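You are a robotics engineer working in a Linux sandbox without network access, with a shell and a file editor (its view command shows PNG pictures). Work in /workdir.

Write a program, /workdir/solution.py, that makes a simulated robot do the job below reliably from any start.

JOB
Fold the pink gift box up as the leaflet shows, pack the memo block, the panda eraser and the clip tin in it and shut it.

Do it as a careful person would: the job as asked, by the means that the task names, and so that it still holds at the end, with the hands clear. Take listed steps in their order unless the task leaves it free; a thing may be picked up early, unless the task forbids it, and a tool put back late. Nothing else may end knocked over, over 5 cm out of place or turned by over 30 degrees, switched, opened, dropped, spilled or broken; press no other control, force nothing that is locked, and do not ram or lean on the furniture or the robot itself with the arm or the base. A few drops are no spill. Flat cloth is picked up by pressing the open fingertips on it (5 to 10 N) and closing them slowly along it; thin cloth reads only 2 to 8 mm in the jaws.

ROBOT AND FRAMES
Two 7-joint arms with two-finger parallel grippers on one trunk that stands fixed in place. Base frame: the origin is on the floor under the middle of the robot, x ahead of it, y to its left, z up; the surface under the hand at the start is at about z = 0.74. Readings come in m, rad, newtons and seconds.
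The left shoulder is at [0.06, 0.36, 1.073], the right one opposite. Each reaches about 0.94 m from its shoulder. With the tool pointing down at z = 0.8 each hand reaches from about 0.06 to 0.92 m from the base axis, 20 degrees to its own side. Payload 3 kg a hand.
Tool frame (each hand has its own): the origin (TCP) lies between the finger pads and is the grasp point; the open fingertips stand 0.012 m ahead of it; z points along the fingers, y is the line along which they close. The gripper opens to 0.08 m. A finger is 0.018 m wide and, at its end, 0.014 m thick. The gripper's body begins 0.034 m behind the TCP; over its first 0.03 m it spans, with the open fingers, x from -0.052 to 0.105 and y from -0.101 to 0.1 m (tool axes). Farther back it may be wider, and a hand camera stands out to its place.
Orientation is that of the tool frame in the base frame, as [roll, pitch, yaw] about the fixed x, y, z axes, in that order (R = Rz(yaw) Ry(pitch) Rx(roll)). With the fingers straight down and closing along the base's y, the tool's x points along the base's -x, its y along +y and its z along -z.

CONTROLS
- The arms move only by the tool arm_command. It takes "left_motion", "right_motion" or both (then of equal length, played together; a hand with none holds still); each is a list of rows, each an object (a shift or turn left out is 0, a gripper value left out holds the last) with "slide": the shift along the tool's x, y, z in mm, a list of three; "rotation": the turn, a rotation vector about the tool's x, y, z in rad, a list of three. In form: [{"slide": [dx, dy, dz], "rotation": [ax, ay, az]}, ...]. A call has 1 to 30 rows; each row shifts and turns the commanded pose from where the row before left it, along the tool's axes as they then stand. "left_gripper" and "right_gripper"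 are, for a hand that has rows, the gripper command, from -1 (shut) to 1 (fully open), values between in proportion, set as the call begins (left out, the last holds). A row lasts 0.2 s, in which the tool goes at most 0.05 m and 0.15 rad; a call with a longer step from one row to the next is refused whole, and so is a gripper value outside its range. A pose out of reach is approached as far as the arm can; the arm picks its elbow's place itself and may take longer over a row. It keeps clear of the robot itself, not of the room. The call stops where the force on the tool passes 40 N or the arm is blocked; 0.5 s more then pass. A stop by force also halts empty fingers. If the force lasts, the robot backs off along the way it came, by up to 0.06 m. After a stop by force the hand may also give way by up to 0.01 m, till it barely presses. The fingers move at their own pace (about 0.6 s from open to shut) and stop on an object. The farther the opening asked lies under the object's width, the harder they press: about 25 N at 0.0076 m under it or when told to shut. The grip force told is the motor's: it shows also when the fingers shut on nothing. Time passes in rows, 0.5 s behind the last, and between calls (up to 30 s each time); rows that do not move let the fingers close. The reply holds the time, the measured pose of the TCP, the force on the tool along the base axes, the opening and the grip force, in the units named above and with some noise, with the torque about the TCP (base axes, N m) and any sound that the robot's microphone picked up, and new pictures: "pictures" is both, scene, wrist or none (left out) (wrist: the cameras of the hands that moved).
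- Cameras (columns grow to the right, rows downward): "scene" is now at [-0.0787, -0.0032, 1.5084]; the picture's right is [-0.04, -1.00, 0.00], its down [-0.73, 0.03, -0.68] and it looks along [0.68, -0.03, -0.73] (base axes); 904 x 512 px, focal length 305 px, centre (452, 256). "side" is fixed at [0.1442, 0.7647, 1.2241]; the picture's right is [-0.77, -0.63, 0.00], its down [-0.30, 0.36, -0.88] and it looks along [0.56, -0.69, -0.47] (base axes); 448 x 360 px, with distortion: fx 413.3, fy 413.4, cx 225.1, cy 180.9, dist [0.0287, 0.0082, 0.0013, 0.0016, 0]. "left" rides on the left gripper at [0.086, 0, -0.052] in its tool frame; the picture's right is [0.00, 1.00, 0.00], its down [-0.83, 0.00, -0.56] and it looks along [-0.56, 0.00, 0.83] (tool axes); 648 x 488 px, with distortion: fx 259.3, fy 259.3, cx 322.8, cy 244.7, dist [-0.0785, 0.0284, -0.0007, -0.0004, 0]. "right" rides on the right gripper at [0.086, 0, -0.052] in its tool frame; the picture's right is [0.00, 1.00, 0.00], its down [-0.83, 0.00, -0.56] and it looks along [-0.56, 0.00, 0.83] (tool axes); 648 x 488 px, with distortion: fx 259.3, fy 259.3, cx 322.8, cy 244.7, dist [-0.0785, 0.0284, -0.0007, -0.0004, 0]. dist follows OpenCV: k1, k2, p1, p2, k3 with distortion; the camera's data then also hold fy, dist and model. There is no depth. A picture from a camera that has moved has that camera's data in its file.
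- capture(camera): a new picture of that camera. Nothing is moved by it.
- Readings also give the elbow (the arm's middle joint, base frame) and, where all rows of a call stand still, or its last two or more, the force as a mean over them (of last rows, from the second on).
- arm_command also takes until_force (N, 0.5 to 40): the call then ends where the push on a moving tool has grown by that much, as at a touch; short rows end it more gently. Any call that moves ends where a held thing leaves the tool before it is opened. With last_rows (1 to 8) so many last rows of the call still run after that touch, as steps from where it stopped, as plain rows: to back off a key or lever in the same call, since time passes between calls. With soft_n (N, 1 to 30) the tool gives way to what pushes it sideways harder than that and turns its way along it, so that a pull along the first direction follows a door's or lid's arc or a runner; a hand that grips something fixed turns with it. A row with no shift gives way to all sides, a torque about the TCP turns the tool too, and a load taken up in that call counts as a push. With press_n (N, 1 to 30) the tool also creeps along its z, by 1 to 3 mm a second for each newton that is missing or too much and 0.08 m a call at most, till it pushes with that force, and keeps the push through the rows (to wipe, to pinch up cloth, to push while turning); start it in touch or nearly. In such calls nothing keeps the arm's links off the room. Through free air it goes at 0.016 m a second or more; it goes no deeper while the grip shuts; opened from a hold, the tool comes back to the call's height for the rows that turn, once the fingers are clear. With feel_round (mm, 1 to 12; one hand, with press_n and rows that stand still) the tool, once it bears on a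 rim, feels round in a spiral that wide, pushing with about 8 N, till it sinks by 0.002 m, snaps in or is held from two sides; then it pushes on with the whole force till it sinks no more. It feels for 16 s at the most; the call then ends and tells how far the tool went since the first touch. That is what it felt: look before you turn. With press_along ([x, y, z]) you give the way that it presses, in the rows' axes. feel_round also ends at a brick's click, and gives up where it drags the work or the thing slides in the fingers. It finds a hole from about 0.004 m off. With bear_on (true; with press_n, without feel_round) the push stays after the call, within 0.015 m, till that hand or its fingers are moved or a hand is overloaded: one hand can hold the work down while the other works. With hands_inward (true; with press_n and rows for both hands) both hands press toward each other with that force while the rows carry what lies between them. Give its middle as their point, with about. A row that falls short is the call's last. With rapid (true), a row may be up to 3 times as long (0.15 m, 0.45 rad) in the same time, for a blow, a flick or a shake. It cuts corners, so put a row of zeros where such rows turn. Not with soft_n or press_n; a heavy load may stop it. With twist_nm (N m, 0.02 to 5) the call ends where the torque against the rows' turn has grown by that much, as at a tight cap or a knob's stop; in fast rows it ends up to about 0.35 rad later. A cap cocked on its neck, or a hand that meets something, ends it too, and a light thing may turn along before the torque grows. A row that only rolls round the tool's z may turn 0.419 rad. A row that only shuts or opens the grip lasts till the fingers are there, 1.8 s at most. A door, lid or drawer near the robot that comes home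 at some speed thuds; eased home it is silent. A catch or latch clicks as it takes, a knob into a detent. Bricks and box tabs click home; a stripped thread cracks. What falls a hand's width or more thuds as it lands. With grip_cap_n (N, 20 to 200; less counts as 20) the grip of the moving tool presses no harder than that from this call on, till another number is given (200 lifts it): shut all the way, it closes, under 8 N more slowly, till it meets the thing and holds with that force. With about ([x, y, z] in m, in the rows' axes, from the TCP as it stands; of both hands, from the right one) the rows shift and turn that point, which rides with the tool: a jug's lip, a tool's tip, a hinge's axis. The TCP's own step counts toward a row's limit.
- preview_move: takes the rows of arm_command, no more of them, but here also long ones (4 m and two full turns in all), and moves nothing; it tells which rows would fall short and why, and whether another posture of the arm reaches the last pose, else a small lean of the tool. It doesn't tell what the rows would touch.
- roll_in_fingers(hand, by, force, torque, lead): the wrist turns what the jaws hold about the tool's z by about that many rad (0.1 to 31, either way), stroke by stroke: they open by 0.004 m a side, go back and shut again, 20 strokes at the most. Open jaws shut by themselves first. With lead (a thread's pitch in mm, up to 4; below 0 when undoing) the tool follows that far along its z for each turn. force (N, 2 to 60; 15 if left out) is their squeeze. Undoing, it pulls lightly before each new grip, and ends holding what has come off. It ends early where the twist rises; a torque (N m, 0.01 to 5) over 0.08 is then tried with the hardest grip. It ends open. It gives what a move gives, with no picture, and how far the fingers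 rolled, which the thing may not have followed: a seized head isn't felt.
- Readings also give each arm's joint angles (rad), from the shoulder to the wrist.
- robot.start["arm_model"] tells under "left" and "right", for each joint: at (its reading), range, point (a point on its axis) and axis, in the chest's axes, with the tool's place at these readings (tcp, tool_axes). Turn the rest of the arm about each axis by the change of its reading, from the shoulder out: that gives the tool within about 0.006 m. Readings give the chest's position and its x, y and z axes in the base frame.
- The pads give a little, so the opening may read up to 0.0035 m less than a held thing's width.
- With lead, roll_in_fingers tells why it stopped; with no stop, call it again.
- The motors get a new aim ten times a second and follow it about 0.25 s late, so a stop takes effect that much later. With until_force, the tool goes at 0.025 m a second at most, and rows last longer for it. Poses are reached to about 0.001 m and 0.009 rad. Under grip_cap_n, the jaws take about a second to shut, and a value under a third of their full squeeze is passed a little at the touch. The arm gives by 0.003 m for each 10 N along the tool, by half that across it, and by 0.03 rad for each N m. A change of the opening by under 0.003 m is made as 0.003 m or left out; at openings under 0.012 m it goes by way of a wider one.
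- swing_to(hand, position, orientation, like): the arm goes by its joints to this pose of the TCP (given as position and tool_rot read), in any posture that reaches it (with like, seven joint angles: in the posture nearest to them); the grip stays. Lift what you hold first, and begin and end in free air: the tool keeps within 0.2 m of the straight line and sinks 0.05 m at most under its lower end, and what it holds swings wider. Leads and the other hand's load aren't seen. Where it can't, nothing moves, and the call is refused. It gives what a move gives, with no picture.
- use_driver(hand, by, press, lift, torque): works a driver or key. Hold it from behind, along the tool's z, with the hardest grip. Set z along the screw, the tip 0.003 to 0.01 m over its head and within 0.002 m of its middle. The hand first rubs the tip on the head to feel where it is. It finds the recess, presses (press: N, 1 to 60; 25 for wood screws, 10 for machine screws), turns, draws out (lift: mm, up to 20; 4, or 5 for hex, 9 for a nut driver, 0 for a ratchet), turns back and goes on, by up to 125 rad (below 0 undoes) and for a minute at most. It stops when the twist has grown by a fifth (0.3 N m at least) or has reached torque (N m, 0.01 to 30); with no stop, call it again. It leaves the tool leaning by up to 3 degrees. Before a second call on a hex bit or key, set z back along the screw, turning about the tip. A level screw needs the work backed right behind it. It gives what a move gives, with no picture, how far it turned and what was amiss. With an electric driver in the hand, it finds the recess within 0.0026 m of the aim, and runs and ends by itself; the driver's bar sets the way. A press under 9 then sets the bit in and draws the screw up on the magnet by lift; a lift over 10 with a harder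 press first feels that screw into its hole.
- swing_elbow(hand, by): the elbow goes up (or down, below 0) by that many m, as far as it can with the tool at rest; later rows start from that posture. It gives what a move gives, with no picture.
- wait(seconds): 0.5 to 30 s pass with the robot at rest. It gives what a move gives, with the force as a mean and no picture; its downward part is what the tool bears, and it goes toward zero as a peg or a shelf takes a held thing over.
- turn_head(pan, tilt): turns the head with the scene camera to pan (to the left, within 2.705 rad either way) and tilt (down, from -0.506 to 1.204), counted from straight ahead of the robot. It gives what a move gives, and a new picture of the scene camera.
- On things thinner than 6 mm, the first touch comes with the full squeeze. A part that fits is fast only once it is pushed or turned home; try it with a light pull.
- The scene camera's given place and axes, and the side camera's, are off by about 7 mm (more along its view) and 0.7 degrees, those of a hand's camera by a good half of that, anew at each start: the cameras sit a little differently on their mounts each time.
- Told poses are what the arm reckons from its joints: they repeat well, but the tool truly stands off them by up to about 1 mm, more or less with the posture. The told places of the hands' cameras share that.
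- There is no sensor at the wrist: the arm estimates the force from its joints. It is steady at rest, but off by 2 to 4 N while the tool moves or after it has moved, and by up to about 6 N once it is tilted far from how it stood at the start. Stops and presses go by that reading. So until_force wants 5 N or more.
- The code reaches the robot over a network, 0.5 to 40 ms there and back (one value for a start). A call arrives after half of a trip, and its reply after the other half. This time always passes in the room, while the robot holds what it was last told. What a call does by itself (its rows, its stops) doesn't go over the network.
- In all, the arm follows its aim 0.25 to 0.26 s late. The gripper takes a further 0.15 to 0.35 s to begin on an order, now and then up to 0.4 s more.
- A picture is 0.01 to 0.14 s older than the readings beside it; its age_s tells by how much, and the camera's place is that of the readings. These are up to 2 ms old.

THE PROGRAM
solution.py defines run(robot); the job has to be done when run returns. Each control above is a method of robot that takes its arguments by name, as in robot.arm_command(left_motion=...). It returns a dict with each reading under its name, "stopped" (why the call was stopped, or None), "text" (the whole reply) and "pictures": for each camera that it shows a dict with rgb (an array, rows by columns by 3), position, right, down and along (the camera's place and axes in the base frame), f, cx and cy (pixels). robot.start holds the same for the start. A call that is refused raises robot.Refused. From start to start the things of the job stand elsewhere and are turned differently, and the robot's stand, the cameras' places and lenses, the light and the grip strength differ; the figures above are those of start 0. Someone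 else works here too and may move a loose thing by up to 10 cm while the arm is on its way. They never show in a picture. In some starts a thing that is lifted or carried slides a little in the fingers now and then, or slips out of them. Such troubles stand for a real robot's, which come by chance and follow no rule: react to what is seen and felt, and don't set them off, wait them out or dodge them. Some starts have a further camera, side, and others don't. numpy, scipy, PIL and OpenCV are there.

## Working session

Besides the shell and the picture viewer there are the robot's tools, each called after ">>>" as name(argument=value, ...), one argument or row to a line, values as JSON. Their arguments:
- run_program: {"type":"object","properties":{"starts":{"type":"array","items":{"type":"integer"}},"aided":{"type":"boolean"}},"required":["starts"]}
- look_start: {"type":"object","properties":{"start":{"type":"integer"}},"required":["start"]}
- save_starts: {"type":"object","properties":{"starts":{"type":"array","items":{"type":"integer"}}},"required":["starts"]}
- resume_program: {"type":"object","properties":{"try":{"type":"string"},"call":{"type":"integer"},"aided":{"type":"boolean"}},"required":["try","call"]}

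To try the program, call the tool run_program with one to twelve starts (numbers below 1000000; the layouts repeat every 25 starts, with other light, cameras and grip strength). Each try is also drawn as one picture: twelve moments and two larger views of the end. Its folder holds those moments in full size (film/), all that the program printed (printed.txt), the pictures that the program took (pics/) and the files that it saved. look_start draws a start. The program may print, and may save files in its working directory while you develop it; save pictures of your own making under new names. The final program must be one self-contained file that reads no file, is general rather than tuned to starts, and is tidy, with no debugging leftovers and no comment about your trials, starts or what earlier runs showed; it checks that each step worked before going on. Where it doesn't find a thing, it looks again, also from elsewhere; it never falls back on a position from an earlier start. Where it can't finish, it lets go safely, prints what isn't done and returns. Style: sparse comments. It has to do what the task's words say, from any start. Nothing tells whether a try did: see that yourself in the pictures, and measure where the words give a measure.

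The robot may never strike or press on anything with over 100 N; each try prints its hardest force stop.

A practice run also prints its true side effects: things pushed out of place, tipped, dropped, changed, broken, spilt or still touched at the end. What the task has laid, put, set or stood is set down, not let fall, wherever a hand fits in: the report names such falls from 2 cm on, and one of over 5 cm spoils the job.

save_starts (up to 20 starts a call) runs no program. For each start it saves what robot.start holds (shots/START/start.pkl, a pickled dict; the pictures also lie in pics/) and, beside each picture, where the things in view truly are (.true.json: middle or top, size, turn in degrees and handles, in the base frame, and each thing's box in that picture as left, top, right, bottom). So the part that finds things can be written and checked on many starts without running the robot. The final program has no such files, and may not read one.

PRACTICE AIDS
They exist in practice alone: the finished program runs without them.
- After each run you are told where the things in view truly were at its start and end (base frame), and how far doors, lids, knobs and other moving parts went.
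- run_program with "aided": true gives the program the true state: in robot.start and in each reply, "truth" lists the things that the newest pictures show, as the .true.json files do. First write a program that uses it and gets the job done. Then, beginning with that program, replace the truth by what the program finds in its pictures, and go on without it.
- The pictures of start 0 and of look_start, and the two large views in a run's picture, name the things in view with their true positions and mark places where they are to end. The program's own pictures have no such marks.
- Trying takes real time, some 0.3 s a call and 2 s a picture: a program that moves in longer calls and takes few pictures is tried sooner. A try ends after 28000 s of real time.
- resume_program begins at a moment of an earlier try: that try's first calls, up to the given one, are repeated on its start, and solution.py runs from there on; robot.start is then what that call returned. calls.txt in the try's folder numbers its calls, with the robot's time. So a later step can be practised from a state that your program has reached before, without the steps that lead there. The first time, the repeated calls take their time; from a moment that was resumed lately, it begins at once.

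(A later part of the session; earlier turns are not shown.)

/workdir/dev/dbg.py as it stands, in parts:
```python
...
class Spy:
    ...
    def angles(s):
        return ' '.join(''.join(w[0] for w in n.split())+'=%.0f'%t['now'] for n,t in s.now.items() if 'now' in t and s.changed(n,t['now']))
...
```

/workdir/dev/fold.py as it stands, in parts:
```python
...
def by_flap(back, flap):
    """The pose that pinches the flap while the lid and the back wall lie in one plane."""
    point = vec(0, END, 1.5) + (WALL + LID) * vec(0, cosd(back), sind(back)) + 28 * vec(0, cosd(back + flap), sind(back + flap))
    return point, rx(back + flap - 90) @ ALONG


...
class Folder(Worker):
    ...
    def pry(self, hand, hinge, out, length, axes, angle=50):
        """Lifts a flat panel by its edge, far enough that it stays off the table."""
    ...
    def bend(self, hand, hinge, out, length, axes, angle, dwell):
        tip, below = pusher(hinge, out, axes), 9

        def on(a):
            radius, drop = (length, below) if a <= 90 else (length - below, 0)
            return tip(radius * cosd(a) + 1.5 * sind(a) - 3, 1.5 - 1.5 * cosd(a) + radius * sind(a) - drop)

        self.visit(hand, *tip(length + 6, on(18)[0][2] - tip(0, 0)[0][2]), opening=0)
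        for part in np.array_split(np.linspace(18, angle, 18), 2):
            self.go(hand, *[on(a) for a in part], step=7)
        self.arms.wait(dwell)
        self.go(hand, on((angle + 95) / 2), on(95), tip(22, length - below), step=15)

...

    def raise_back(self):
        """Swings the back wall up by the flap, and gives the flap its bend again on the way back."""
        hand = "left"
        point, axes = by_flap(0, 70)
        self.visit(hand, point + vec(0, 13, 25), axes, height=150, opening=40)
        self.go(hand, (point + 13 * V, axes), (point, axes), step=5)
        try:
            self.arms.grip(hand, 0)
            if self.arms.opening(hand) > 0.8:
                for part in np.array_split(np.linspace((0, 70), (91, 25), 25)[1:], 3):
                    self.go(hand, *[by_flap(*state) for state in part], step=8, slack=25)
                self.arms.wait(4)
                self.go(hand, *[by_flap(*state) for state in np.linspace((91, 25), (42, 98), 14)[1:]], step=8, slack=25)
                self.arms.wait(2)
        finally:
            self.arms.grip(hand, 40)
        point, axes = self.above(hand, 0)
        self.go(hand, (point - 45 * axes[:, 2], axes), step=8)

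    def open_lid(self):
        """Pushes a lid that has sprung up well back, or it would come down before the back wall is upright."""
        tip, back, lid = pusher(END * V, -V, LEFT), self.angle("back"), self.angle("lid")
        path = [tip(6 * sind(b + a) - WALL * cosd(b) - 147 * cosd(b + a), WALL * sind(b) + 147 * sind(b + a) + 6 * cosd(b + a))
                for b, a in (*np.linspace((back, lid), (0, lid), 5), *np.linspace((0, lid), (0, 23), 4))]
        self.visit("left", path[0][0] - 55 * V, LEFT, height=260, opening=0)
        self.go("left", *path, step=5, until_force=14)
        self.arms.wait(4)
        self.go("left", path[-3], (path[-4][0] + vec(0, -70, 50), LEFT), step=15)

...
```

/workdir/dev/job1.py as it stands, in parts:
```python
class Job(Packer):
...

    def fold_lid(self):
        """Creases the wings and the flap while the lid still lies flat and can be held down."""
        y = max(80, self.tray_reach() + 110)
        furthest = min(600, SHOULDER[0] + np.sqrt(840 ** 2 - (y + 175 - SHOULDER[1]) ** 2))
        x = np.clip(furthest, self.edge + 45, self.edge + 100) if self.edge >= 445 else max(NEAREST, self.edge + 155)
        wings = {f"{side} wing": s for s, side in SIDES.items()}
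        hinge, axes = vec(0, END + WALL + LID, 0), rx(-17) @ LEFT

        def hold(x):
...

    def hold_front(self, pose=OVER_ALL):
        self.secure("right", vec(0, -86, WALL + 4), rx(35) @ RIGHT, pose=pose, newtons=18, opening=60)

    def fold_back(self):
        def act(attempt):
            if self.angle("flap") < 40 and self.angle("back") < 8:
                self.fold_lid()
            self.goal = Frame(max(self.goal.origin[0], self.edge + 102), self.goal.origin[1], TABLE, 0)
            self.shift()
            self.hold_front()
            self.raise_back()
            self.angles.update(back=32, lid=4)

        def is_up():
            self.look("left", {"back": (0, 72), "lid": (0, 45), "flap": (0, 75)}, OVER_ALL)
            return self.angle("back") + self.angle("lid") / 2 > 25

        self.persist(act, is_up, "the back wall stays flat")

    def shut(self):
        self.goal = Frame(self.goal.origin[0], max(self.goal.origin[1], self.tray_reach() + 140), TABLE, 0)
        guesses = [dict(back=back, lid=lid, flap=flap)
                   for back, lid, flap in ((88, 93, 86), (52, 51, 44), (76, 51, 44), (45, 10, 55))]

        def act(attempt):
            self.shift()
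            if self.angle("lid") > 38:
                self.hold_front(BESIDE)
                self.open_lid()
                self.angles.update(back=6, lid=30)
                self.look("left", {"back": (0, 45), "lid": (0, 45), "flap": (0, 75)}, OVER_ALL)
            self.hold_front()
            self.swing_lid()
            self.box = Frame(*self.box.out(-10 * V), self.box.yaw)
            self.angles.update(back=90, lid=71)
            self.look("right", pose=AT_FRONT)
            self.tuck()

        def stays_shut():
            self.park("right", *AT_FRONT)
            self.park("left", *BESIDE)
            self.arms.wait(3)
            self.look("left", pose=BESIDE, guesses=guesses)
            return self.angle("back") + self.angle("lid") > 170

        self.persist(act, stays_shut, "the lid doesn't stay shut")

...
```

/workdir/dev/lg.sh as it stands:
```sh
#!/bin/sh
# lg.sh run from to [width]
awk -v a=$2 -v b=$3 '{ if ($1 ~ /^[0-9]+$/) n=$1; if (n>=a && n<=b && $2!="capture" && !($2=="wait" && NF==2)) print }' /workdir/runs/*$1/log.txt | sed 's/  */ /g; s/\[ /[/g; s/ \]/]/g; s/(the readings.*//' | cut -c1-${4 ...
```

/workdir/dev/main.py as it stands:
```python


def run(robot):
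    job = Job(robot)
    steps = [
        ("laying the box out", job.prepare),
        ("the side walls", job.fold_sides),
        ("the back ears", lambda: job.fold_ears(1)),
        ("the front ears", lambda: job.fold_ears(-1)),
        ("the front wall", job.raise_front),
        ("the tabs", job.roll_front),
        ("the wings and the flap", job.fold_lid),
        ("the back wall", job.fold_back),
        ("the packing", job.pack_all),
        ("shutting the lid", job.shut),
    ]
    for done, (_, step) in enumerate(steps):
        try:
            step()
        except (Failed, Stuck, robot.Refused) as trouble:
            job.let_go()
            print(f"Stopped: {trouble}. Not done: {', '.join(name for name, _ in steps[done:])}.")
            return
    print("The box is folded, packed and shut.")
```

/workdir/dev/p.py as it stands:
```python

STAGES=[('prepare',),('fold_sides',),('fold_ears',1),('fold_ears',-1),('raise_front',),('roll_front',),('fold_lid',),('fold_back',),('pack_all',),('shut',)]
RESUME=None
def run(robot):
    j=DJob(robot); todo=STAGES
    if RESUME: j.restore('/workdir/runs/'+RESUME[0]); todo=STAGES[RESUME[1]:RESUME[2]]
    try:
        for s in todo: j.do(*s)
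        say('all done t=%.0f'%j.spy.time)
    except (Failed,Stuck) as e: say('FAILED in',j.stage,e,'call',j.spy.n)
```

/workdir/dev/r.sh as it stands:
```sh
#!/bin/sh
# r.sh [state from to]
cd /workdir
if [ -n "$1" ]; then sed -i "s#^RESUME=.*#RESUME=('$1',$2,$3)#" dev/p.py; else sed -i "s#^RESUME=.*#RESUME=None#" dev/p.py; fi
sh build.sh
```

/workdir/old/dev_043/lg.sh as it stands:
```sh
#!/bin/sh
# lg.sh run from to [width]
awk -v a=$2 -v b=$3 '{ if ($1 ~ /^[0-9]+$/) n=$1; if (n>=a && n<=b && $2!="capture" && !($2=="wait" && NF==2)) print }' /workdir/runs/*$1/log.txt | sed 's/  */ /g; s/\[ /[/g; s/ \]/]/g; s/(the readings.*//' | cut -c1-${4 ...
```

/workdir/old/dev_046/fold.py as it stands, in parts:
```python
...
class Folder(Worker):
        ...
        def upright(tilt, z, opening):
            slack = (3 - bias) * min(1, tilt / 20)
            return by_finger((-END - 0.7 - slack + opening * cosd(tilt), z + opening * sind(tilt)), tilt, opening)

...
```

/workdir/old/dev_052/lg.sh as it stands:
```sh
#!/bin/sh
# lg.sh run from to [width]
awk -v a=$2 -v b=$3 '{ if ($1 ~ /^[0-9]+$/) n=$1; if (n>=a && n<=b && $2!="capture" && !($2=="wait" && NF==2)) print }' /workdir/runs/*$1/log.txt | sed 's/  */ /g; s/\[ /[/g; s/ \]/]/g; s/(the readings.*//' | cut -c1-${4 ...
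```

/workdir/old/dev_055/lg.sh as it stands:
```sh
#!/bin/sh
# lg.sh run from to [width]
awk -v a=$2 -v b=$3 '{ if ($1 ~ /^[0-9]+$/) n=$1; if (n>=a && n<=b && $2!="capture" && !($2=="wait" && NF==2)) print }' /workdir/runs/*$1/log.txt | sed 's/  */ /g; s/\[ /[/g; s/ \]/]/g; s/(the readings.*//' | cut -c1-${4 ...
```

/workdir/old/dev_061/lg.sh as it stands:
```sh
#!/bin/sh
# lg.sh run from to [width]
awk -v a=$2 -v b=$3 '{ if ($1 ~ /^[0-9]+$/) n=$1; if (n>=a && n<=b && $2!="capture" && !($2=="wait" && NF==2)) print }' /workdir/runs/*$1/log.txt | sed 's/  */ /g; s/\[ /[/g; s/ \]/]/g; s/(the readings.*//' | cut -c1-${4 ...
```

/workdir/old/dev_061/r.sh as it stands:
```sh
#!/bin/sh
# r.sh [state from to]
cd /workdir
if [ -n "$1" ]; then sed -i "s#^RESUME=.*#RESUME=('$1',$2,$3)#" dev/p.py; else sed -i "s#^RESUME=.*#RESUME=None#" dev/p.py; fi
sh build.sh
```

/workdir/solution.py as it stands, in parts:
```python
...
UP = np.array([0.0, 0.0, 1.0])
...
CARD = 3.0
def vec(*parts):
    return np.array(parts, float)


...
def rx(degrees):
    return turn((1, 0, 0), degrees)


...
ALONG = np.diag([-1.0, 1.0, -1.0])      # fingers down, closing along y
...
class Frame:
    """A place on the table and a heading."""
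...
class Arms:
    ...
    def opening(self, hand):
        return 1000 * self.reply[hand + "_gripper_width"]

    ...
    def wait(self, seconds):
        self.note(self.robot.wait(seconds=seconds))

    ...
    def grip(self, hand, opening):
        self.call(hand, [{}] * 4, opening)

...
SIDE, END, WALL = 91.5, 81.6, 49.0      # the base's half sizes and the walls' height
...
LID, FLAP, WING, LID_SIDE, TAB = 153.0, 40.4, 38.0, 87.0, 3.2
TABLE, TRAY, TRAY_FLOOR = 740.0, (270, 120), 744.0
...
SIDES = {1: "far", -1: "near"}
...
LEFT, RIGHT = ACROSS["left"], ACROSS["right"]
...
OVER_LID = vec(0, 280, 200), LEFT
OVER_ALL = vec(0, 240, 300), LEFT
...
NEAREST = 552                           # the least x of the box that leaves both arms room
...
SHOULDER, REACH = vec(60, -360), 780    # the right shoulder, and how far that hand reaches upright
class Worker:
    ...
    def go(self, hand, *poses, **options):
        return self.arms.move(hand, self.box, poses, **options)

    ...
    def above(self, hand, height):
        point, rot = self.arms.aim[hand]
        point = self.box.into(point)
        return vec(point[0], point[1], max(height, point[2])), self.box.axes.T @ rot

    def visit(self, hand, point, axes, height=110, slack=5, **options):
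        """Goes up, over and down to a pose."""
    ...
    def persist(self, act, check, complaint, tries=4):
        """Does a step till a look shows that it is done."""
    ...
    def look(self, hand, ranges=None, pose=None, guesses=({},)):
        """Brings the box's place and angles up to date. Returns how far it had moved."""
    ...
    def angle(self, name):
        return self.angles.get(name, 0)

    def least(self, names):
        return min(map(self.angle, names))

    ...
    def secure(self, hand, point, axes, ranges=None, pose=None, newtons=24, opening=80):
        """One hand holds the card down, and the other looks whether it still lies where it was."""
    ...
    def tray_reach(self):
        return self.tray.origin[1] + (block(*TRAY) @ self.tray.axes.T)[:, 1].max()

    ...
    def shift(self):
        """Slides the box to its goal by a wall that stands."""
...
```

```bash
cd /workdir/dev; python3 - <<'E'
import re
s=open('fold.py').read()
a=s.index('    def raise_back(self):'); b=s.index('    def open_lid(self):')
s=s[:a]+'''    def swing_back(self, *stops):
        """Takes the lid by the flap, and swings it to each (back wall's angle, flap's angle, seconds)."""
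        hand, lifted = "left", max(0, self.angle("back") + 0.75 * self.angle("lid"))
        state = lifted, max(70 - lifted, self.angle("flap"))
        point, axes = by_flap(*state)
        aside = V * min(17, 0.6 * (state[1] - self.angle("flap")))
        self.visit(hand, point + aside + 25 * UP, axes, height=point[2] + 80, opening=40)
        self.go(hand, (point + aside, axes), (point, axes), step=5)
        try:
            self.arms.grip(hand, 0)
            for *stop, seconds in stops if self.arms.opening(hand) > 0.8 else ():
                way = np.linspace(state, stop, 2 + int(abs(stop[0] - state[0]) / 4))[1:]
                for part in np.array_split(way, 1 + len(way) // 10):
                    self.go(hand, *[by_flap(*state) for state in part], step=8, slack=25)
                self.arms.wait(seconds)
                state = stop
        finally:
            self.arms.grip(hand, 40)
        point, axes = self.above(hand, 0)
        self.go(hand, (point - 45 * axes[:, 2], axes), step=8)

'''+s[b:]
s=s.replace('''        self.go(hand, on((angle + 95) / 2), on(95), tip(22, length - below), step=15)''','''        self.go(hand, *[on(a) for a in ((angle + 95) / 2, 95) if angle > 90], tip(22, length - below), step=15)''')
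open('fold.py','w').write(s)

s=open('job1.py').read()
a=s.index('    def fold_lid(self):'); b=s.index('    def shut(self):')
s=s[:a]+'''    def hold_front(self, pose=OVER_ALL):
        self.secure("right", vec(0, -86, WALL + 4), rx(35) @ RIGHT, pose=pose, newtons=18, opening=60)

    def hold_lid(self, far=False):
        y = max(80, self.tray_reach() + 110)
        furthest = min(600, SHOULDER[0] + np.sqrt(840 ** 2 - (y + 175 - SHOULDER[1]) ** 2))
        x = np.clip(furthest, self.edge + 45, self.edge + 100) if self.edge >= 445 else max(NEAREST, self.edge + 155)
        self.goal = Frame(min(x, self.edge + 155) if far else x, y, TABLE, 0)
        self.shift()
        point = vec(np.clip(furthest - self.goal.origin[0], -25, 0), 165, CARD)
        self.secure("right", point, rx(18) @ RIGHT, pose=OVER_LID, newtons=26, opening=30)

    def look_at_lid(self):
        self.look("left", {"back": (0, 72), "lid": (0, 45), "flap": (0, 75)}, OVER_ALL)
        return self.angle("back") + self.angle("lid") / 2

    def fold_back(self):
        """The flap is lifted first as a handle. It gets its fold once the wall has been upright."""
        hinge = vec(0, END + WALL + LID, 0)

        def act(attempt):
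            if self.angle("flap") < 27 and self.angle("back") < 12:
                self.hold_lid()
                if self.angle("flap") < 12:
                    self.pry("left", hinge + 50 * U, V, FLAP, ALONG)
                self.bend("left", hinge, V, FLAP, LEFT, 70 + 5 * attempt, 2)
                self.angles["flap"] = 35
                self.look_at_lid()
            if self.angle("flap") >= 27 or self.angle("back") >= 12:
                self.shift()
                self.hold_front()
                self.swing_back((91, 25, 4), (42, 98, 2))
                self.angles.update(back=32, lid=4, flap=54)

        self.persist(act, lambda: self.look_at_lid() > 25, "the back wall stays flat", tries=6)

    def fold_wings(self):
        """The sprung lid is laid back on the table, where it can be held down, and stood up again afterwards."""
        wings = {f"{side} wing": s for s, side in SIDES.items()}
        axes = rx(-17) @ LEFT

        def act(attempt):
            if self.angle("back") + self.angle("lid") / 2 > 15:
                self.hold_front()
                self.swing_back((0, 70, 3))
                self.angles.update(back=4, lid=0)
                if self.look_at_lid() > 15:
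                    return
            for wing, s in wings.items():
                if self.angle(wing) < 86:
                    self.hold_lid(far=s > 0)
                    if self.angle(wing) < 12:
                        self.pry("left", vec(s * LID_SIDE, 260, 0), s * U, WING, axes)
                    self.bend("left", vec(s * LID_SIDE, 260, 0), s * U, WING, axes, 154 + 3 * attempt, 5)
                    self.angles[wing] = 88

        def stay_up():
            self.look("left", {name: (0, 99) for name in (*wings, "flap")}, OVER_LID)
            return self.least(wings) >= 86

        self.persist(act, stay_up, "the lid's wings don't stay up", tries=8)
        self.goal = Frame(max(self.goal.origin[0], self.edge + 102), self.goal.origin[1], TABLE, 0)
        self.fold_back()

'''+s[b:]
s=s.replace('''                self.look("left", {"back": (0, 45), "lid": (0, 45), "flap": (0, 75)}, OVER_ALL)
''','''                self.look_at_lid()
''')
open('job1.py','w').write(s)
s=open('main.py').read()
s=s.replace('''        ("the wings and the flap", job.fold_lid),
        ("the back wall", job.fold_back),
''','''        ("the back wall and the flap", job.fold_back),
        ("the wings", job.fold_wings),
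''')
open('main.py','w').write(s)
s=open('p.py').read()
s=s.replace("('fold_lid',),('fold_back',)","('fold_back',),('fold_wings',)")
open('p.py','w').write(s)
E
cd ..; sh dev/r.sh 060_start72/state264.pkl 6 8; grep RESUME= solution.py
```

```text
RESUME=('060_start72/state264.pkl',6,8)
```

>>> resume_program(
  try="060_start72",
  call=264,
  aided=true,
)

```text
start 72: the program ran to its end; ended at 838 s after 167 calls; force stops 0; side effects: gift front is still touched; gift roll is still touched; picture: runs/062_start72/film.png
truly, at the start (base frame, m): pink gift box middle [0.589, 0.139, 0.741], turned 22.0 degrees; memo block middle [0.543, -0.221, 0.753], turned 6.0 degrees; pink gift box inside top [0.588, 0.141, 0.743], turned 22.0 degrees; panda eraser middle [0.539, -0.141, 0.752], turned -3.0 degrees; clip tin middle [0.549, -0.308, 0.753], turned 3.0 degrees; pink gift box back wall middle [0.549, 0.238, 0.741], turned to -0.0 degrees (shut 90.0, open 0.0); pink gift box right back ear middle [0.657, 0.28, 0.741], turned to 0.0 degrees (shut 90.0, open 0.0); pink gift box lid middle [0.512, 0.332, 0.741], turned to 0.0 degrees (shut 90.0, open 0.0); pink gift box right side middle [0.697, 0.182, 0.741], turned to 0.0 degrees (shut 90.0, open 0.0); pink gift box right lid wing middle [0.609, 0.374, 0.741], turned to 0.0 degrees (shut 90.0, open 0.0); pink gift box left back ear middle [0.442, 0.195, 0.741], turned to 0.0 degrees (shut 90.0, open 0.0); blue present tray middle [0.544, -0.229, 0.746], turned -87.0 degrees; pink gift box left side middle [0.481, 0.096, 0.741], turned to 0.0 degrees (shut 90.0, open 0.0); pink gift box left lid wing middle [0.412, 0.296, 0.741], turned to 0.0 degrees (shut 90.0, open 0.0); pink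 gift box front wall middle [0.628, 0.041, 0.741], turned to -0.0 degrees (shut 90.0, open 0.0); pink gift box lid flap middle [0.476, 0.422, 0.741], turned to 0.0 degrees (shut 90.0, open 0.0)
truly, at the end (base frame, m): pink gift box middle [0.562, 0.082, 0.741], turned 0.0 degrees; memo block middle [0.543, -0.221, 0.753], turned 6.0 degrees; pink gift box inside top [0.562, 0.084, 0.743], turned 0.0 degrees; panda eraser middle [0.539, -0.141, 0.752], turned -3.0 degrees; clip tin middle [0.549, -0.308, 0.753], turned 3.0 degrees; pink gift box wall top middle [0.562, 0.004, 0.791], turned to 80.4 degrees (shut 90.0, open 0.0); pink gift box inner wall middle [0.562, 0.008, 0.768], turned to 98.7 degrees (shut 90.0, open 0.0); pink gift box front wall middle [0.562, 0.001, 0.766], turned to 89.5 degrees (shut 90.0, open 0.0); pink gift box left front ear middle [0.5, 0.004, 0.767], turned to 89.6 degrees (shut 90.0, open 0.0); pink gift box right front ear middle [0.625, 0.004, 0.767], turned to 89.6 degrees (shut 90.0, open 0.0); pink gift box left side middle [0.47, 0.082, 0.766], turned to 88.7 degrees (shut 90.0, open 0.0); pink gift box right side middle [0.654, 0.083, 0.766], turned to 88.7 degrees (shut 90.0, open 0.0); pink gift box lid flap middle [0.561, 0.328, 0.88], turned to 54.1 degrees (shut 90.0, open 0.0); pink gift box right back ear middle [0.626, 0.16, 0.767], turned to 91.3 degrees (shut 90.0, open 0.0); pink gift box left back ear middle [0.497, 0.16, 0.767], turned to 90.8 degrees (shut 90.0, open 0.0); pink gift box back wall middle [0.562, 0.184, 0.755], turned to 33.6 degrees (shut 90.0, open 0.0)
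truly, parts that move: pink gift box back wall turns from 90 (shut) to 0 (open) degrees: -0 at the start, -6 to 33.6 on the way, 33.6 at the end; pink gift box right back ear turns from 90 (shut) to 0 (open) degrees: 0 at the start, -21.9 to 157.4 on the way, 91.3 at the end; pink gift box lid turns from 90 (shut) to 0 (open) degrees: 0 at the start, -0.2 to 15.6 on the way, 5.6 at the end; pink gift box right side turns from 90 (shut) to 0 (open) degrees: 0 at the start, 0 to 145.8 on the way, 88.7 at the end; pink gift box right lid wing turns from 90 (shut) to 0 (open) degrees: 0 at the start, 0 to 150.3 on the way, 87.5 at the end; pink gift box left back ear turns from 90 (shut) to 0 (open) degrees: 0 at the start, -23.6 to 156.6 on the way, 90.8 at the end; pink gift box left side turns from 90 (shut) to 0 (open) degrees: 0 at the start, 0 to 146.4 on the way, 88.7 at the end; pink gift box left lid wing turns from 90 (shut) to 0 (open) degrees: 0 at the start, 0 to 149.5 on the way, 86.9 at the end
all done t=838
```

```bash
cd /workdir; sh dev/lg.sh 062_start72 264 440 150 | sed 's/doubt \[[^]]*\]//'
```

```text
265 l [8.4 184. 33.8] e[-1.7 -1.2 18.7] F [0 0 0] w80 |o1 [0 -1 2] 0 rbe=92 lbe=91 wt=80 fw=90 iw=99 lfe=90 
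266 l [-1. 280.7 200.] F [0 0 -1] w80 |o1 [0 -1 2] 0 rfe=90 ls=89 rs=89 
267 r [0.4 -77.9 75.9] F [-1 -1 2] w36 |o1 [0 -1 2] 0 
268 r [0.2 -77.5 40.6] F [0 0 0] w36 |o1 [0 -1 2] 0 
269 r [0.1 -77.5 40.4] F [0 0 0] w9/26N |o1 [0 3 2] 0 iw=100 
270 r [0.1 -77.7 40.1] F [-2 0 3] w9/26N |o1 [0 2 2] 0 
271 r [0.1 -77.7 40.1] F [-2 0 1] w36 |o1 [0 2 2] 0 iw=99 
272 r [-0.1 -120. 200.5] F [-1 0 0] w80 |o1 [0 2 2] 0 
FIT v1 right good 103 0.94 at [560.6 82.5] -0.1  err [-0.6 0.6] -0.1 
275 l [-0.6 280.1 199.8] F [1 1 1] w80 |o1 [0 -1 2] 0 
276 r [-0.1 165.9 121.] F [1 -1 0] w30 |o1 [0 -1 2] 0 
277 swing_to 
278 r [-0.6 165.6 72.7] F [0 0 0] w30 |o1 [0 -1 2] 0 
279 r [-0.5 166.2 22.6] F [-1 -1 1] w30 |o1 [0 -1 2] 0 
280 r [-0.1 166.4 16.8] e[-0.1 1.4 8.1] F [0 -1 2] w30 |o1 [0 -1 1] 0 TOUCH
281 r [0.9 167.1 16.4] F [-8 -7 25] w30 |o1 [1 0 2] 0 
282 l [-1. 279.8 200.2] F [1 0 1] w80 |o27 [1 0 2] 0 
FIT v2 left good 121 0.83 at [562. 84.6] -0.2  err [-0.3 1.4] -0.2 
285 l [49.1 343.8 28.2] F [0 0 0] w0/20N |o28 [0 -2 2] 0 
286 l [49.8 344.4 18.5] F [0 0 0] w0/19N |o27 [0 -2 2] 0 
287 l [49.1 343.8 12.3] e[-0.9 -0.7 4.6] F [1 0 1] w0/20N |o26 [0 -2 2] 0 TOUCH
288 l [49.6 345. 12.7] F [1 1 0] w0/19N |o27 [1 -2 2] 0 
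289 l [49.8 345. 13.] F [1 1 0] w0/20N |o27 [1 -2 2] 0 
290 l [49.8 336.4 12.9] e[-0.2 6.9 0.1] F [1 2 0] w0/19N |o26 [1 -2 2] 0 TOUCH
291 l [50. 335.9 12.4] e[0. 4.5 0.8] F [1 10 1] w0/19N |o27 [1 -2 2] 0 
292 l [50. 335.9 12.4] e[0. 5. 0.4] F [1 10 1] w0/19N |o27 [1 -2 2] 0 
293 l [50. 334.3 23.1] e[0. 5. -0.8] F [2 10 -1] w0/19N |o27 [1 -2 2] 0 lf=15 
294 l [50.1 329.1 35.1] e[0.1 4.8 0.6] F [1 10 1] w0/20N |o26 [1 -2 2] 0 lf=34 
295 l [50.1 320.3 45.1] e[0.1 3.8 1.9] F [-1 8 5] w0/19N |o26 [1 -2 2] 0 lf=53 
297 l [50.1 345.5 33.7] F [0 0 0] w0/20N |o26 [1 -2 2] 0 lf=25 
298 l [0. 339. 15.5] F [0 0 0] w0/19N |o26 [1 -2 2] 0 
299 l [-0.1 320.3 30.] F [1 3 -1] w0/19N |o27 [1 -2 2] 0 lf=46 
300 l [0. 305.3 41.3] F [1 4 -2] w0/19N |o27 [1 -2 2] 0 lf=71 
302 l [0.2 314.1 43.5] F [0 2 0] w0/19N |o27 [1 -2 2] 0 lf=58 
303 l [1.4 240.2 299.1] F [0 0 1] w80 |o27 [1 -2 2] 0 lf=38 
FIT v3 left good 136 0.53 at [561.6 83.6] -0.3  err [-1.1 0.2] -0.2 back=-1(-0.1) lid=2(0.1) flap=34(37.5)
306 l [1.4 239.5 299.7] F [0 0 1] w80 |o26 [1 -1 2] 0 
307 r [-1.9 165.2 25.1] e[-1.3 -0.8 8.7] F [0 1 1] w30 |o1 [1 -1 2] 0 
308 r [-0. -86.6 120.6] F [-2 0 0] w60 |o1 [1 -1 2] 0 
309 swing_elbow 
310 r [0.5 -86. 72.7] F [0 -1 1] w60 |o1 [1 -1 2] 0 
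311 r [0.5 -86.2 72.8] F [0 -1 1] w60 |o1 [1 -1 2] 0 
312 r [0.9 -86.1 63.9] e[0.9 -0.1 5.2] F [0 -1 2] w60 |o1 [1 -1 2] 0 TOUCH
313 r [1.2 -86. 63.5] F [0 -1 18] w60 |o1 [1 -1 2] 0 
314 l [-0.6 239.8 299.6] F [1 -1 0] w80 |o17 [1 -1 2] 0 
FIT v4 left good 193 0.76 at [561.6 82.8] -0.2  err [-1.2 -0.2] -0.2 
317 l [-1.1 309.8 53.5] F [1 1 1] w40 |o17 [1 0 2] 0 
318 l [-1.9 293.4 28.2] e[-1.9 0.2 0.4] F [1 0 1] w40 |o17 [1 0 2] 0 lf=41 
319 l [-1.2 292.6 28.9] F [1 0 2] w3/26N |o18 [1 2 1] 0 lf=67 l=3 
320 l [-1.2 255.7 136.2] F [0 1 1] w3/26N |o17 [1 3 5] 0 3 lf=50 fw=90 lfe=91 rfe=91 l=15 
321 l [-1.2 166.3 209.7] F [-3 1 -1] w3/26N |o17 [1 3 5] 0 2 lf=34 
322 l [-0.8 66. 229.2] F [2 1 0] w3/26N |o18 [1 4 6] 0 3 lf=20 l=13 
324 l [-0.7 151.1 206.4] F [-2 0 0] w3/26N |o17 [1 4 3] 0 1 lf=59 fw=90 lfe=90 rfe=90 l=9 
325 l [-1.3 211.8 157.7] e[-1.3 1.6 3.] F [-2 5 5] w3/26N |o20 [1 4 1] 0 lf=93 l=9 
327 l [-0.6 211.9 157.] e[-0.6 1.7 2.3] F [-1 1 -1] w40 |o19 [1 4 1] 0 lf=57 l=6 
328 l [-1.4 175.7 185.2] e[-1.4 -0.1 1.6] F [0 1 -1] w40 |o17 [1 4 2] 0 lf=54 
329 l [-1.2 239.5 301.4] F [-1 0 0] w80 |o17 [1 4 1] 0 lf=51 bw=32 
FIT v5 left good 223 0.80 at [562.3 88.2] 0.1  err [-1.1 0.8] -0.2 back=33(32.5) lid=2(None) flap=50(51.1)
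DONE fold_back edge 406.0 goal [561. 80.] tray -88.04485543355591
STAGE fold_wings () call 331 t=639
332 l [-1.5 239.4 301.2] F [-1 0 0] w80 |o19 [1 -1 1] -0 
FIT v6 left good 215 0.78 at [562.4 88.3] 0.1  err [-1. 1.] -0.2 back=33(32.5) lid=3(None)
335 l [-1.6 250.5 170.] e[-1.6 0.1 0.6] F [0 0 1] w40 |o18 [1 -1 1] -0 l=3 
336 l [-1.3 250.4 145.1] F [0 -1 1] w40 |o17 [1 -1 1] -0 
337 l [-0.5 250.5 145.3] F [0 -1 1] w3/26N |o17 [1 -1 2] -0 lf=50 
338 l [-0.9 293.3 30.2] e[-0.9 0.1 2.4] F [-2 -2 5] w3/26N |o17 [1 -1 1] -0 lf=69 l=-0 
340 l [-1.1 293.2 29.7] e[-1.1 -0. 1.9] F [0 0 1] w40 |o17 [1 0 1] -0 lf=51 
341 l [-0.8 309.1 71.] F [-1 -1 0] w40 |o17 [1 0 1] -0 
342 l [-0.4 240. 300.7] F [0 -1 -1] w80 |o18 [1 0 1] -0 bw=3 
FIT v7 left good 198 0.78 at [562.3 87.8] 0.0  err [-1.1 0.2] -0.3 back=4(2.7) lid=-0(None) flap=49(None)
345 l [-0.1 280.9 201.5] F [0 0 0] w80 |o17 [1 0 1] -0 
346 r [-1. -90.6 77.6] e[-1. -0.4 14.1] F [0 0 -1] w60 |o0 [1 0 1] -0 
347 r [-1.1 165.1 119.3] F [-1 1 0] w30 |o0 [1 0 1] -0 
348 r [-0.7 165.5 72.2] F [-1 0 2] w30 |o0 [1 0 1] -0 
349 r [-0.7 165.7 21.4] F [1 -1 1] w30 |o0 [1 0 1] -0 
350 r [-0.9 166.1 16.9] e[-0.9 1.1 8.2] F [0 0 2] w30 |o0 [2 0 6] -0 3 TOUCH
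351 r [0.6 167.1 16.2] e[1.5 1. -0.7] F [-7 -7 25] w30 |o0 [3 1 6] -0 3 
352 l [-0.9 280.2 201.5] F [0 0 0] w80 |o27 [3 1 6] -0 3 
FIT v8 left good 119 0.82 at [564.5 90.3] 0.1  err [-0.1 1.] -0.3 back=1(2.8) lid=-0(0.1)
355 l [144.3 256.1 30.7] F [0 -1 1] w0/20N |o26 [0 -1 6] -0 3 
356 l [143.9 256.7 21.1] e[-1.6 1.6 1.4] F [0 0 0] w0/20N |o27 [0 -1 6] -0 3 
357 l [143.9 256.5 14.2] e[-1.6 1.4 4.5] F [2 0 2] w0/20N |o26 [0 -1 6] -0 3 TOUCH
358 l [145.3 254.9 14.9] F [-1 0 0] w0/20N |o26 [0 -1 6] -0 3 
359 l [145.6 254.9 15.4] F [0 0 0] w0/20N |o26 [0 -1 6] -0 3 
360 l [140.8 255. 15.8] e[10.3 -0.1 1.1] F [3 -1 1] w0/20N |o26 [0 -1 6] -0 3 rlw=1 TOUCH
361 l [139.3 256. 14.9] e[3.5 0.9 1.4] F [12 1 1] w0/21N |o28 [0 0 6] 1 3 
362 l [139.3 256.1 14.9] e[3.5 1. 1.] F [11 1 2] w0/20N |o28 [1 0 6] 1 3 
363 l [137.4 256.8 24.1] e[3.2 1.7 -1.] F [11 1 -2] w0/20N |o28 [1 0 6] 1 3 rlw=14 
364 l [132.7 256.9 34.7] e[3.2 1.8 -0.4] F [9 1 0] w0/20N |o28 [1 0 6] 1 3 rlw=30 
365 l [125.2 256.7 44.5] e[3. 1.5 1.2] F [8 1 3] w0/21N |o27 [1 0 6] 1 3 rlw=48 
367 l [146.1 255.4 33.6] F [0 -1 0] w0/20N |o27 [1 0 6] 1 3 rlw=22 
368 l [144.9 254.9 15.3] F [0 -1 1] w0/20N |o27 [1 0 6] 1 3 
369 l [106.1 254.8 41.8] e[1.8 -0.3 -1.9] F [3 -1 -3] w0/21N |o27 [1 0 6] 1 3 rlw=81 
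370 l [74.4 254.7 30.6] e[2.3 -0.4 1.3] F [5 -2 2] w0/20N |o27 [1 0 6] 1 3 rlw=150 
372 l [122.8 254.5 41.8] F [0 -1 1] w0/21N |o26 [1 0 6] 1 3 rlw=88 
373 l [1.6 280.3 200.1] e[1.6 0.3 0.1] F [0 0 -1] w80 |o26 [1 0 6] 1 3 
FIT v9 left good 114 0.80 at [565.4 91.1] 0.6  err [-0.9 0.7] -0.3 back=1(2.8) lid=-0(0.1)
376 l [-144.7 255.3 30.7] F [0 0 1] w0/21N |o27 [1 -1 6] 0 3 
377 l [-145.3 254.8 20.6] F [-1 -1 1] w0/20N |o26 [1 -1 6] 0 3 
378 l [-145.3 255.6 14.5] e[0.2 0.5 4.8] F [-1 -1 1] w0/20N |o26 [1 -1 6] 0 3 TOUCH
379 l [-145.3 254.7 15.] F [-1 0 0] w0/20N |o26 [1 -1 6] 0 3 
380 l [-145.3 254.7 15.1] F [-1 0 0] w0/20N |o26 [1 -1 6] 0 3 
381 l [-140.6 254.6 15.2] e[-10.1 -0.5 0.2] F [-1 0 0] w0/20N |o25 [2 -1 6] 0 3 TOUCH
382 l [-138.6 255.3 14.7] e[-3. 0.2 -0.2] F [-8 1 2] w0/20N |o25 [2 -1 6] 0 3 
383 l [-137.3 255.5 14.6] e[-3.1 0.4 -0.7] F [-9 2 3] w0/20N |o25 [2 -1 6] -1 3 
384 l [-135. 255.8 23.5] e[-2.4 0.7 -1.9] F [-7 3 -3] w0/20N |o24 [2 -1 6] -1 3 llw=13 
385 l [-130.6 255.8 33.4] e[-2.7 0.7 -2.] F [-9 3 0] w0/20N |o26 [2 -1 6] -1 3 llw=28 
386 l [-123. 255.6 43.4] e[-2.4 0.5 -0.2] F [-10 1 4] w0/20N |o25 [2 -1 6] -1 3 llw=46 
388 l [-146.5 255.6 34.7] F [-1 0 1] w0/20N |o26 [2 -1 6] -1 3 llw=20 
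389 l [-145.1 255.3 16.3] F [0 -1 0] w0/20N |o26 [2 -1 6] -1 3 
390 l [-105.4 255.3 43.3] F [-4 0 1] w0/20N |o26 [2 -1 6] -1 3 llw=77 
391 l [-70.6 255.1 31.4] e[1.5 0. 2.1] F [-1 -3 5] w0/20N |o26 [2 -1 6] -1 3 llw=149 
392 wait llw=150
393 l [-121. 255.4 43.1] F [0 0 0] w0/21N |o25 [2 -1 6] -1 3 llw=87 
394 l [0.5 281. 200.] F [0 -1 -1] w80 |o26 [2 -1 6] -1 3 
FIT v10 left good 111 0.79 at [566.1 90.5] -0.3  err [-1.2 0.7] -0.3 far wing=88(87.6) near wing=88(87.0) flap=48(50.8)
397 l [-0.8 281.3 199.9] F [0 -1 0] w80 |o26 [1 -1 6] 0 3 
398 r [-5.1 162.7 24.3] e[-1.1 -1.7 8.1] F [-1 -1 2] w30 |o1 [1 -2 1] 0 bw=4 
399 r [1.1 -78. 75.9] F [0 0 2] w36 |o1 [1 -2 1] 0 
400 r [1.1 -77.8 40.1] F [0 0 2] w36 |o1 [1 -2 1] 0 
401 r [1.1 -77.7 40.2] F [0 0 2] w9/26N |o1 [1 1 1] 0 iw=100 
402 r [0.5 -77.6 40.3] F [0 -1 0] w9/26N |o1 [1 2 2] 0 
403 r [0.6 -77.5 40.3] F [1 0 0] w36 |o1 [1 2 1] 0 iw=99 
404 r [0.5 -119.7 200.9] F [-1 0 0] w80 |o1 [1 2 1] 0 
FIT v11 right good 104 0.94 at [561.4 82.8] -0.2  err [-0.9 0.9] -0.1 back=-0(None) lid=1(0.5)
407 l [-0.2 240.5 299.] F [0 0 1] w80 |o0 [1 -1 1] 0 
408 r [0.2 -86.1 120.5] F [-1 -1 0] w60 |o1 [1 -1 1] 0 
409 swing_to 
410 r [-0.7 -85.2 73.3] F [0 0 1] w60 |o1 [1 -1 1] 0 
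411 r [-1. -85.7 72.6] F [0 0 0] w60 |o1 [1 -1 1] 0 
412 r [0. -85.6 64.5] e[0. 0.4 5.8] F [-1 0 3] w60 |o1 [1 -1 1] 0 TOUCH
413 r [0.2 -85.4 64.3] F [-4 -2 17] w60 |o1 [1 -1 1] 0 
414 l [-0.4 240.7 299.1] F [0 -1 0] w80 |o17 [1 -1 1] 0 
FIT v12 left good 192 0.76 at [561.2 81.9] -0.3  err [-1. -0.1] -0.3 back=4(4.1) lid=2(None)
417 l [-0.8 303.2 71.7] F [-1 -1 1] w40 |o18 [1 0 1] 0 l=1 
418 l [-1. 292.7 47.3] F [0 0 0] w40 |o19 [1 0 1] 0 
419 l [-0.6 292.9 46.9] F [1 0 0] w3/26N |o19 [1 0 1] 0 lf=64 
420 l [-0.5 246. 149.4] F [-1 3 2] w3/26N |o18 [1 0 1] 0 lf=49 l=6 
421 l [-0.7 165.7 210.] F [-2 2 2] w3/26N |o18 [1 0 1] 0 lf=36 l=10 
422 l [0. 66. 228.4] F [1 1 2] w3/26N |o18 [1 0 1] 0 lf=22 l=14 
424 l [-0.5 151.1 205.2] F [-3 2 3] w3/26N |o18 [1 0 1] 0 lf=63 l=10 
425 l [-0.6 210.4 154.2] F [-1 0 1] w3/27N |o18 [1 0 1] 0 lf=96 l=6 
427 l [-0.2 210.8 154.5] F [-1 -1 -1] w40 |o18 [1 0 1] 0 lf=65 
428 l [0.2 175.6 183.2] F [-1 0 -1] w40 |o18 [1 0 1] 0 lf=58 
429 l [-0.6 239.9 299.8] F [0 -1 0] w80 |o19 [1 0 1] 0 lf=54 bw=34 
FIT v13 left good 202 0.77 at [561.2 82.8] -0.0  err [-1. 0.4] -0.2 back=34(33.6) lid=2(None) flap=53(54.1)
DONE fold_wings edge 406.0 goal [561. 80.] tray -88.04485543355591
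all done t=838
```

```bash
cd /workdir/dev; python3 - <<'E'
s=open('job1.py').read()
s=s.replace('''                self.angles["flap"] = 35
                self.look_at_lid()
''','''                self.angles["flap"] = 36
                self.look("left", {"flap": (0, 75)}, OVER_LID)
''').replace("self.swing_back((91, 25, 4), (42, 98, 2))","self.swing_back((98, 19, 4), (42, 98, 2))")
open('job1.py','w').write(s)
E
cd ..; sh dev/r.sh; grep RESUME= solution.py; cat dev/clear.py | head -30
```

```text
RESUME=None
import sys,re,glob; sys.path.insert(0,'/workdir/dev')
from kin import *
np.set_printoptions(precision=0,suppress=True,linewidth=170)
def spheres(h,q):
    x,R,P,A=fk(h,q); P=P*1000; x=x*1000; S=[]
    w=P[4]; z=A[4]*np.sign(A[4]@(w-P[3])); y=A[5]*(1 if h=="right" else -1)
    for a,b,r in ((85,0,46),(85,-50,40),(78,-100,36),(55,-150,40),(20,-210,55),(0,-270,58),(0,-330,60),(15,0,52),(-5,0,48)): S.append((w+a*y+b*z,r,'fore'))
    S.append((P[3],70,'elbow'))
    for d,r in ((115,46),(160,46),(210,46),(240,42)): S.append((x-R[:,2]*d,r,'wrist'))
    S.append(((w+x-R[:,2]*210)/2,48,'wrist'))
    for yy in (-75,-38,0,38,75):
        for d in (60,85): S.append((x-R[:,2]*d+R[:,1]*yy,28,'hand'))
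    S.append((x-R[:,2]*65+R[:,0]*82,24,'cam'))
    return S
def gap(ql,qr,only=None):
    L,Rr=spheres('left',ql),spheres('right',qr)
    return min((round(float(np.linalg.norm(a[0]-b[0])-a[1]-b[1])),a[2],b[2]) for a in L for b in Rr if not only or a[2] in only or b[2] in only)
def joints(run): return {int(l.split()[0]):np.array(l.split()[1:],float) for l in open(glob.glob(f'/workdir/runs/{run}/joints.txt')[0])}
if __name__=='__main__':
    for run in sys.argv[1:]:
        J=joints(run); st={int(m[1]):m[0] for m in re.findall(r'STAGE (\w+) .* call (\d+)',open(f'/workdir/runs/{run}/log.txt').read())}
        best={}
        for n,q in J.items():
            s=max(k for k in st if k<n); g=gap(q[:7],q[7:]); best.setdefault(s,[]).append((g,n))
        print(run,' | '.join('%s %d %s/%s @%d'%(st[s][:9],*min(v)[0],min(v)[1]) for s,v in best.items() if min(v)[0][0]<60))
```

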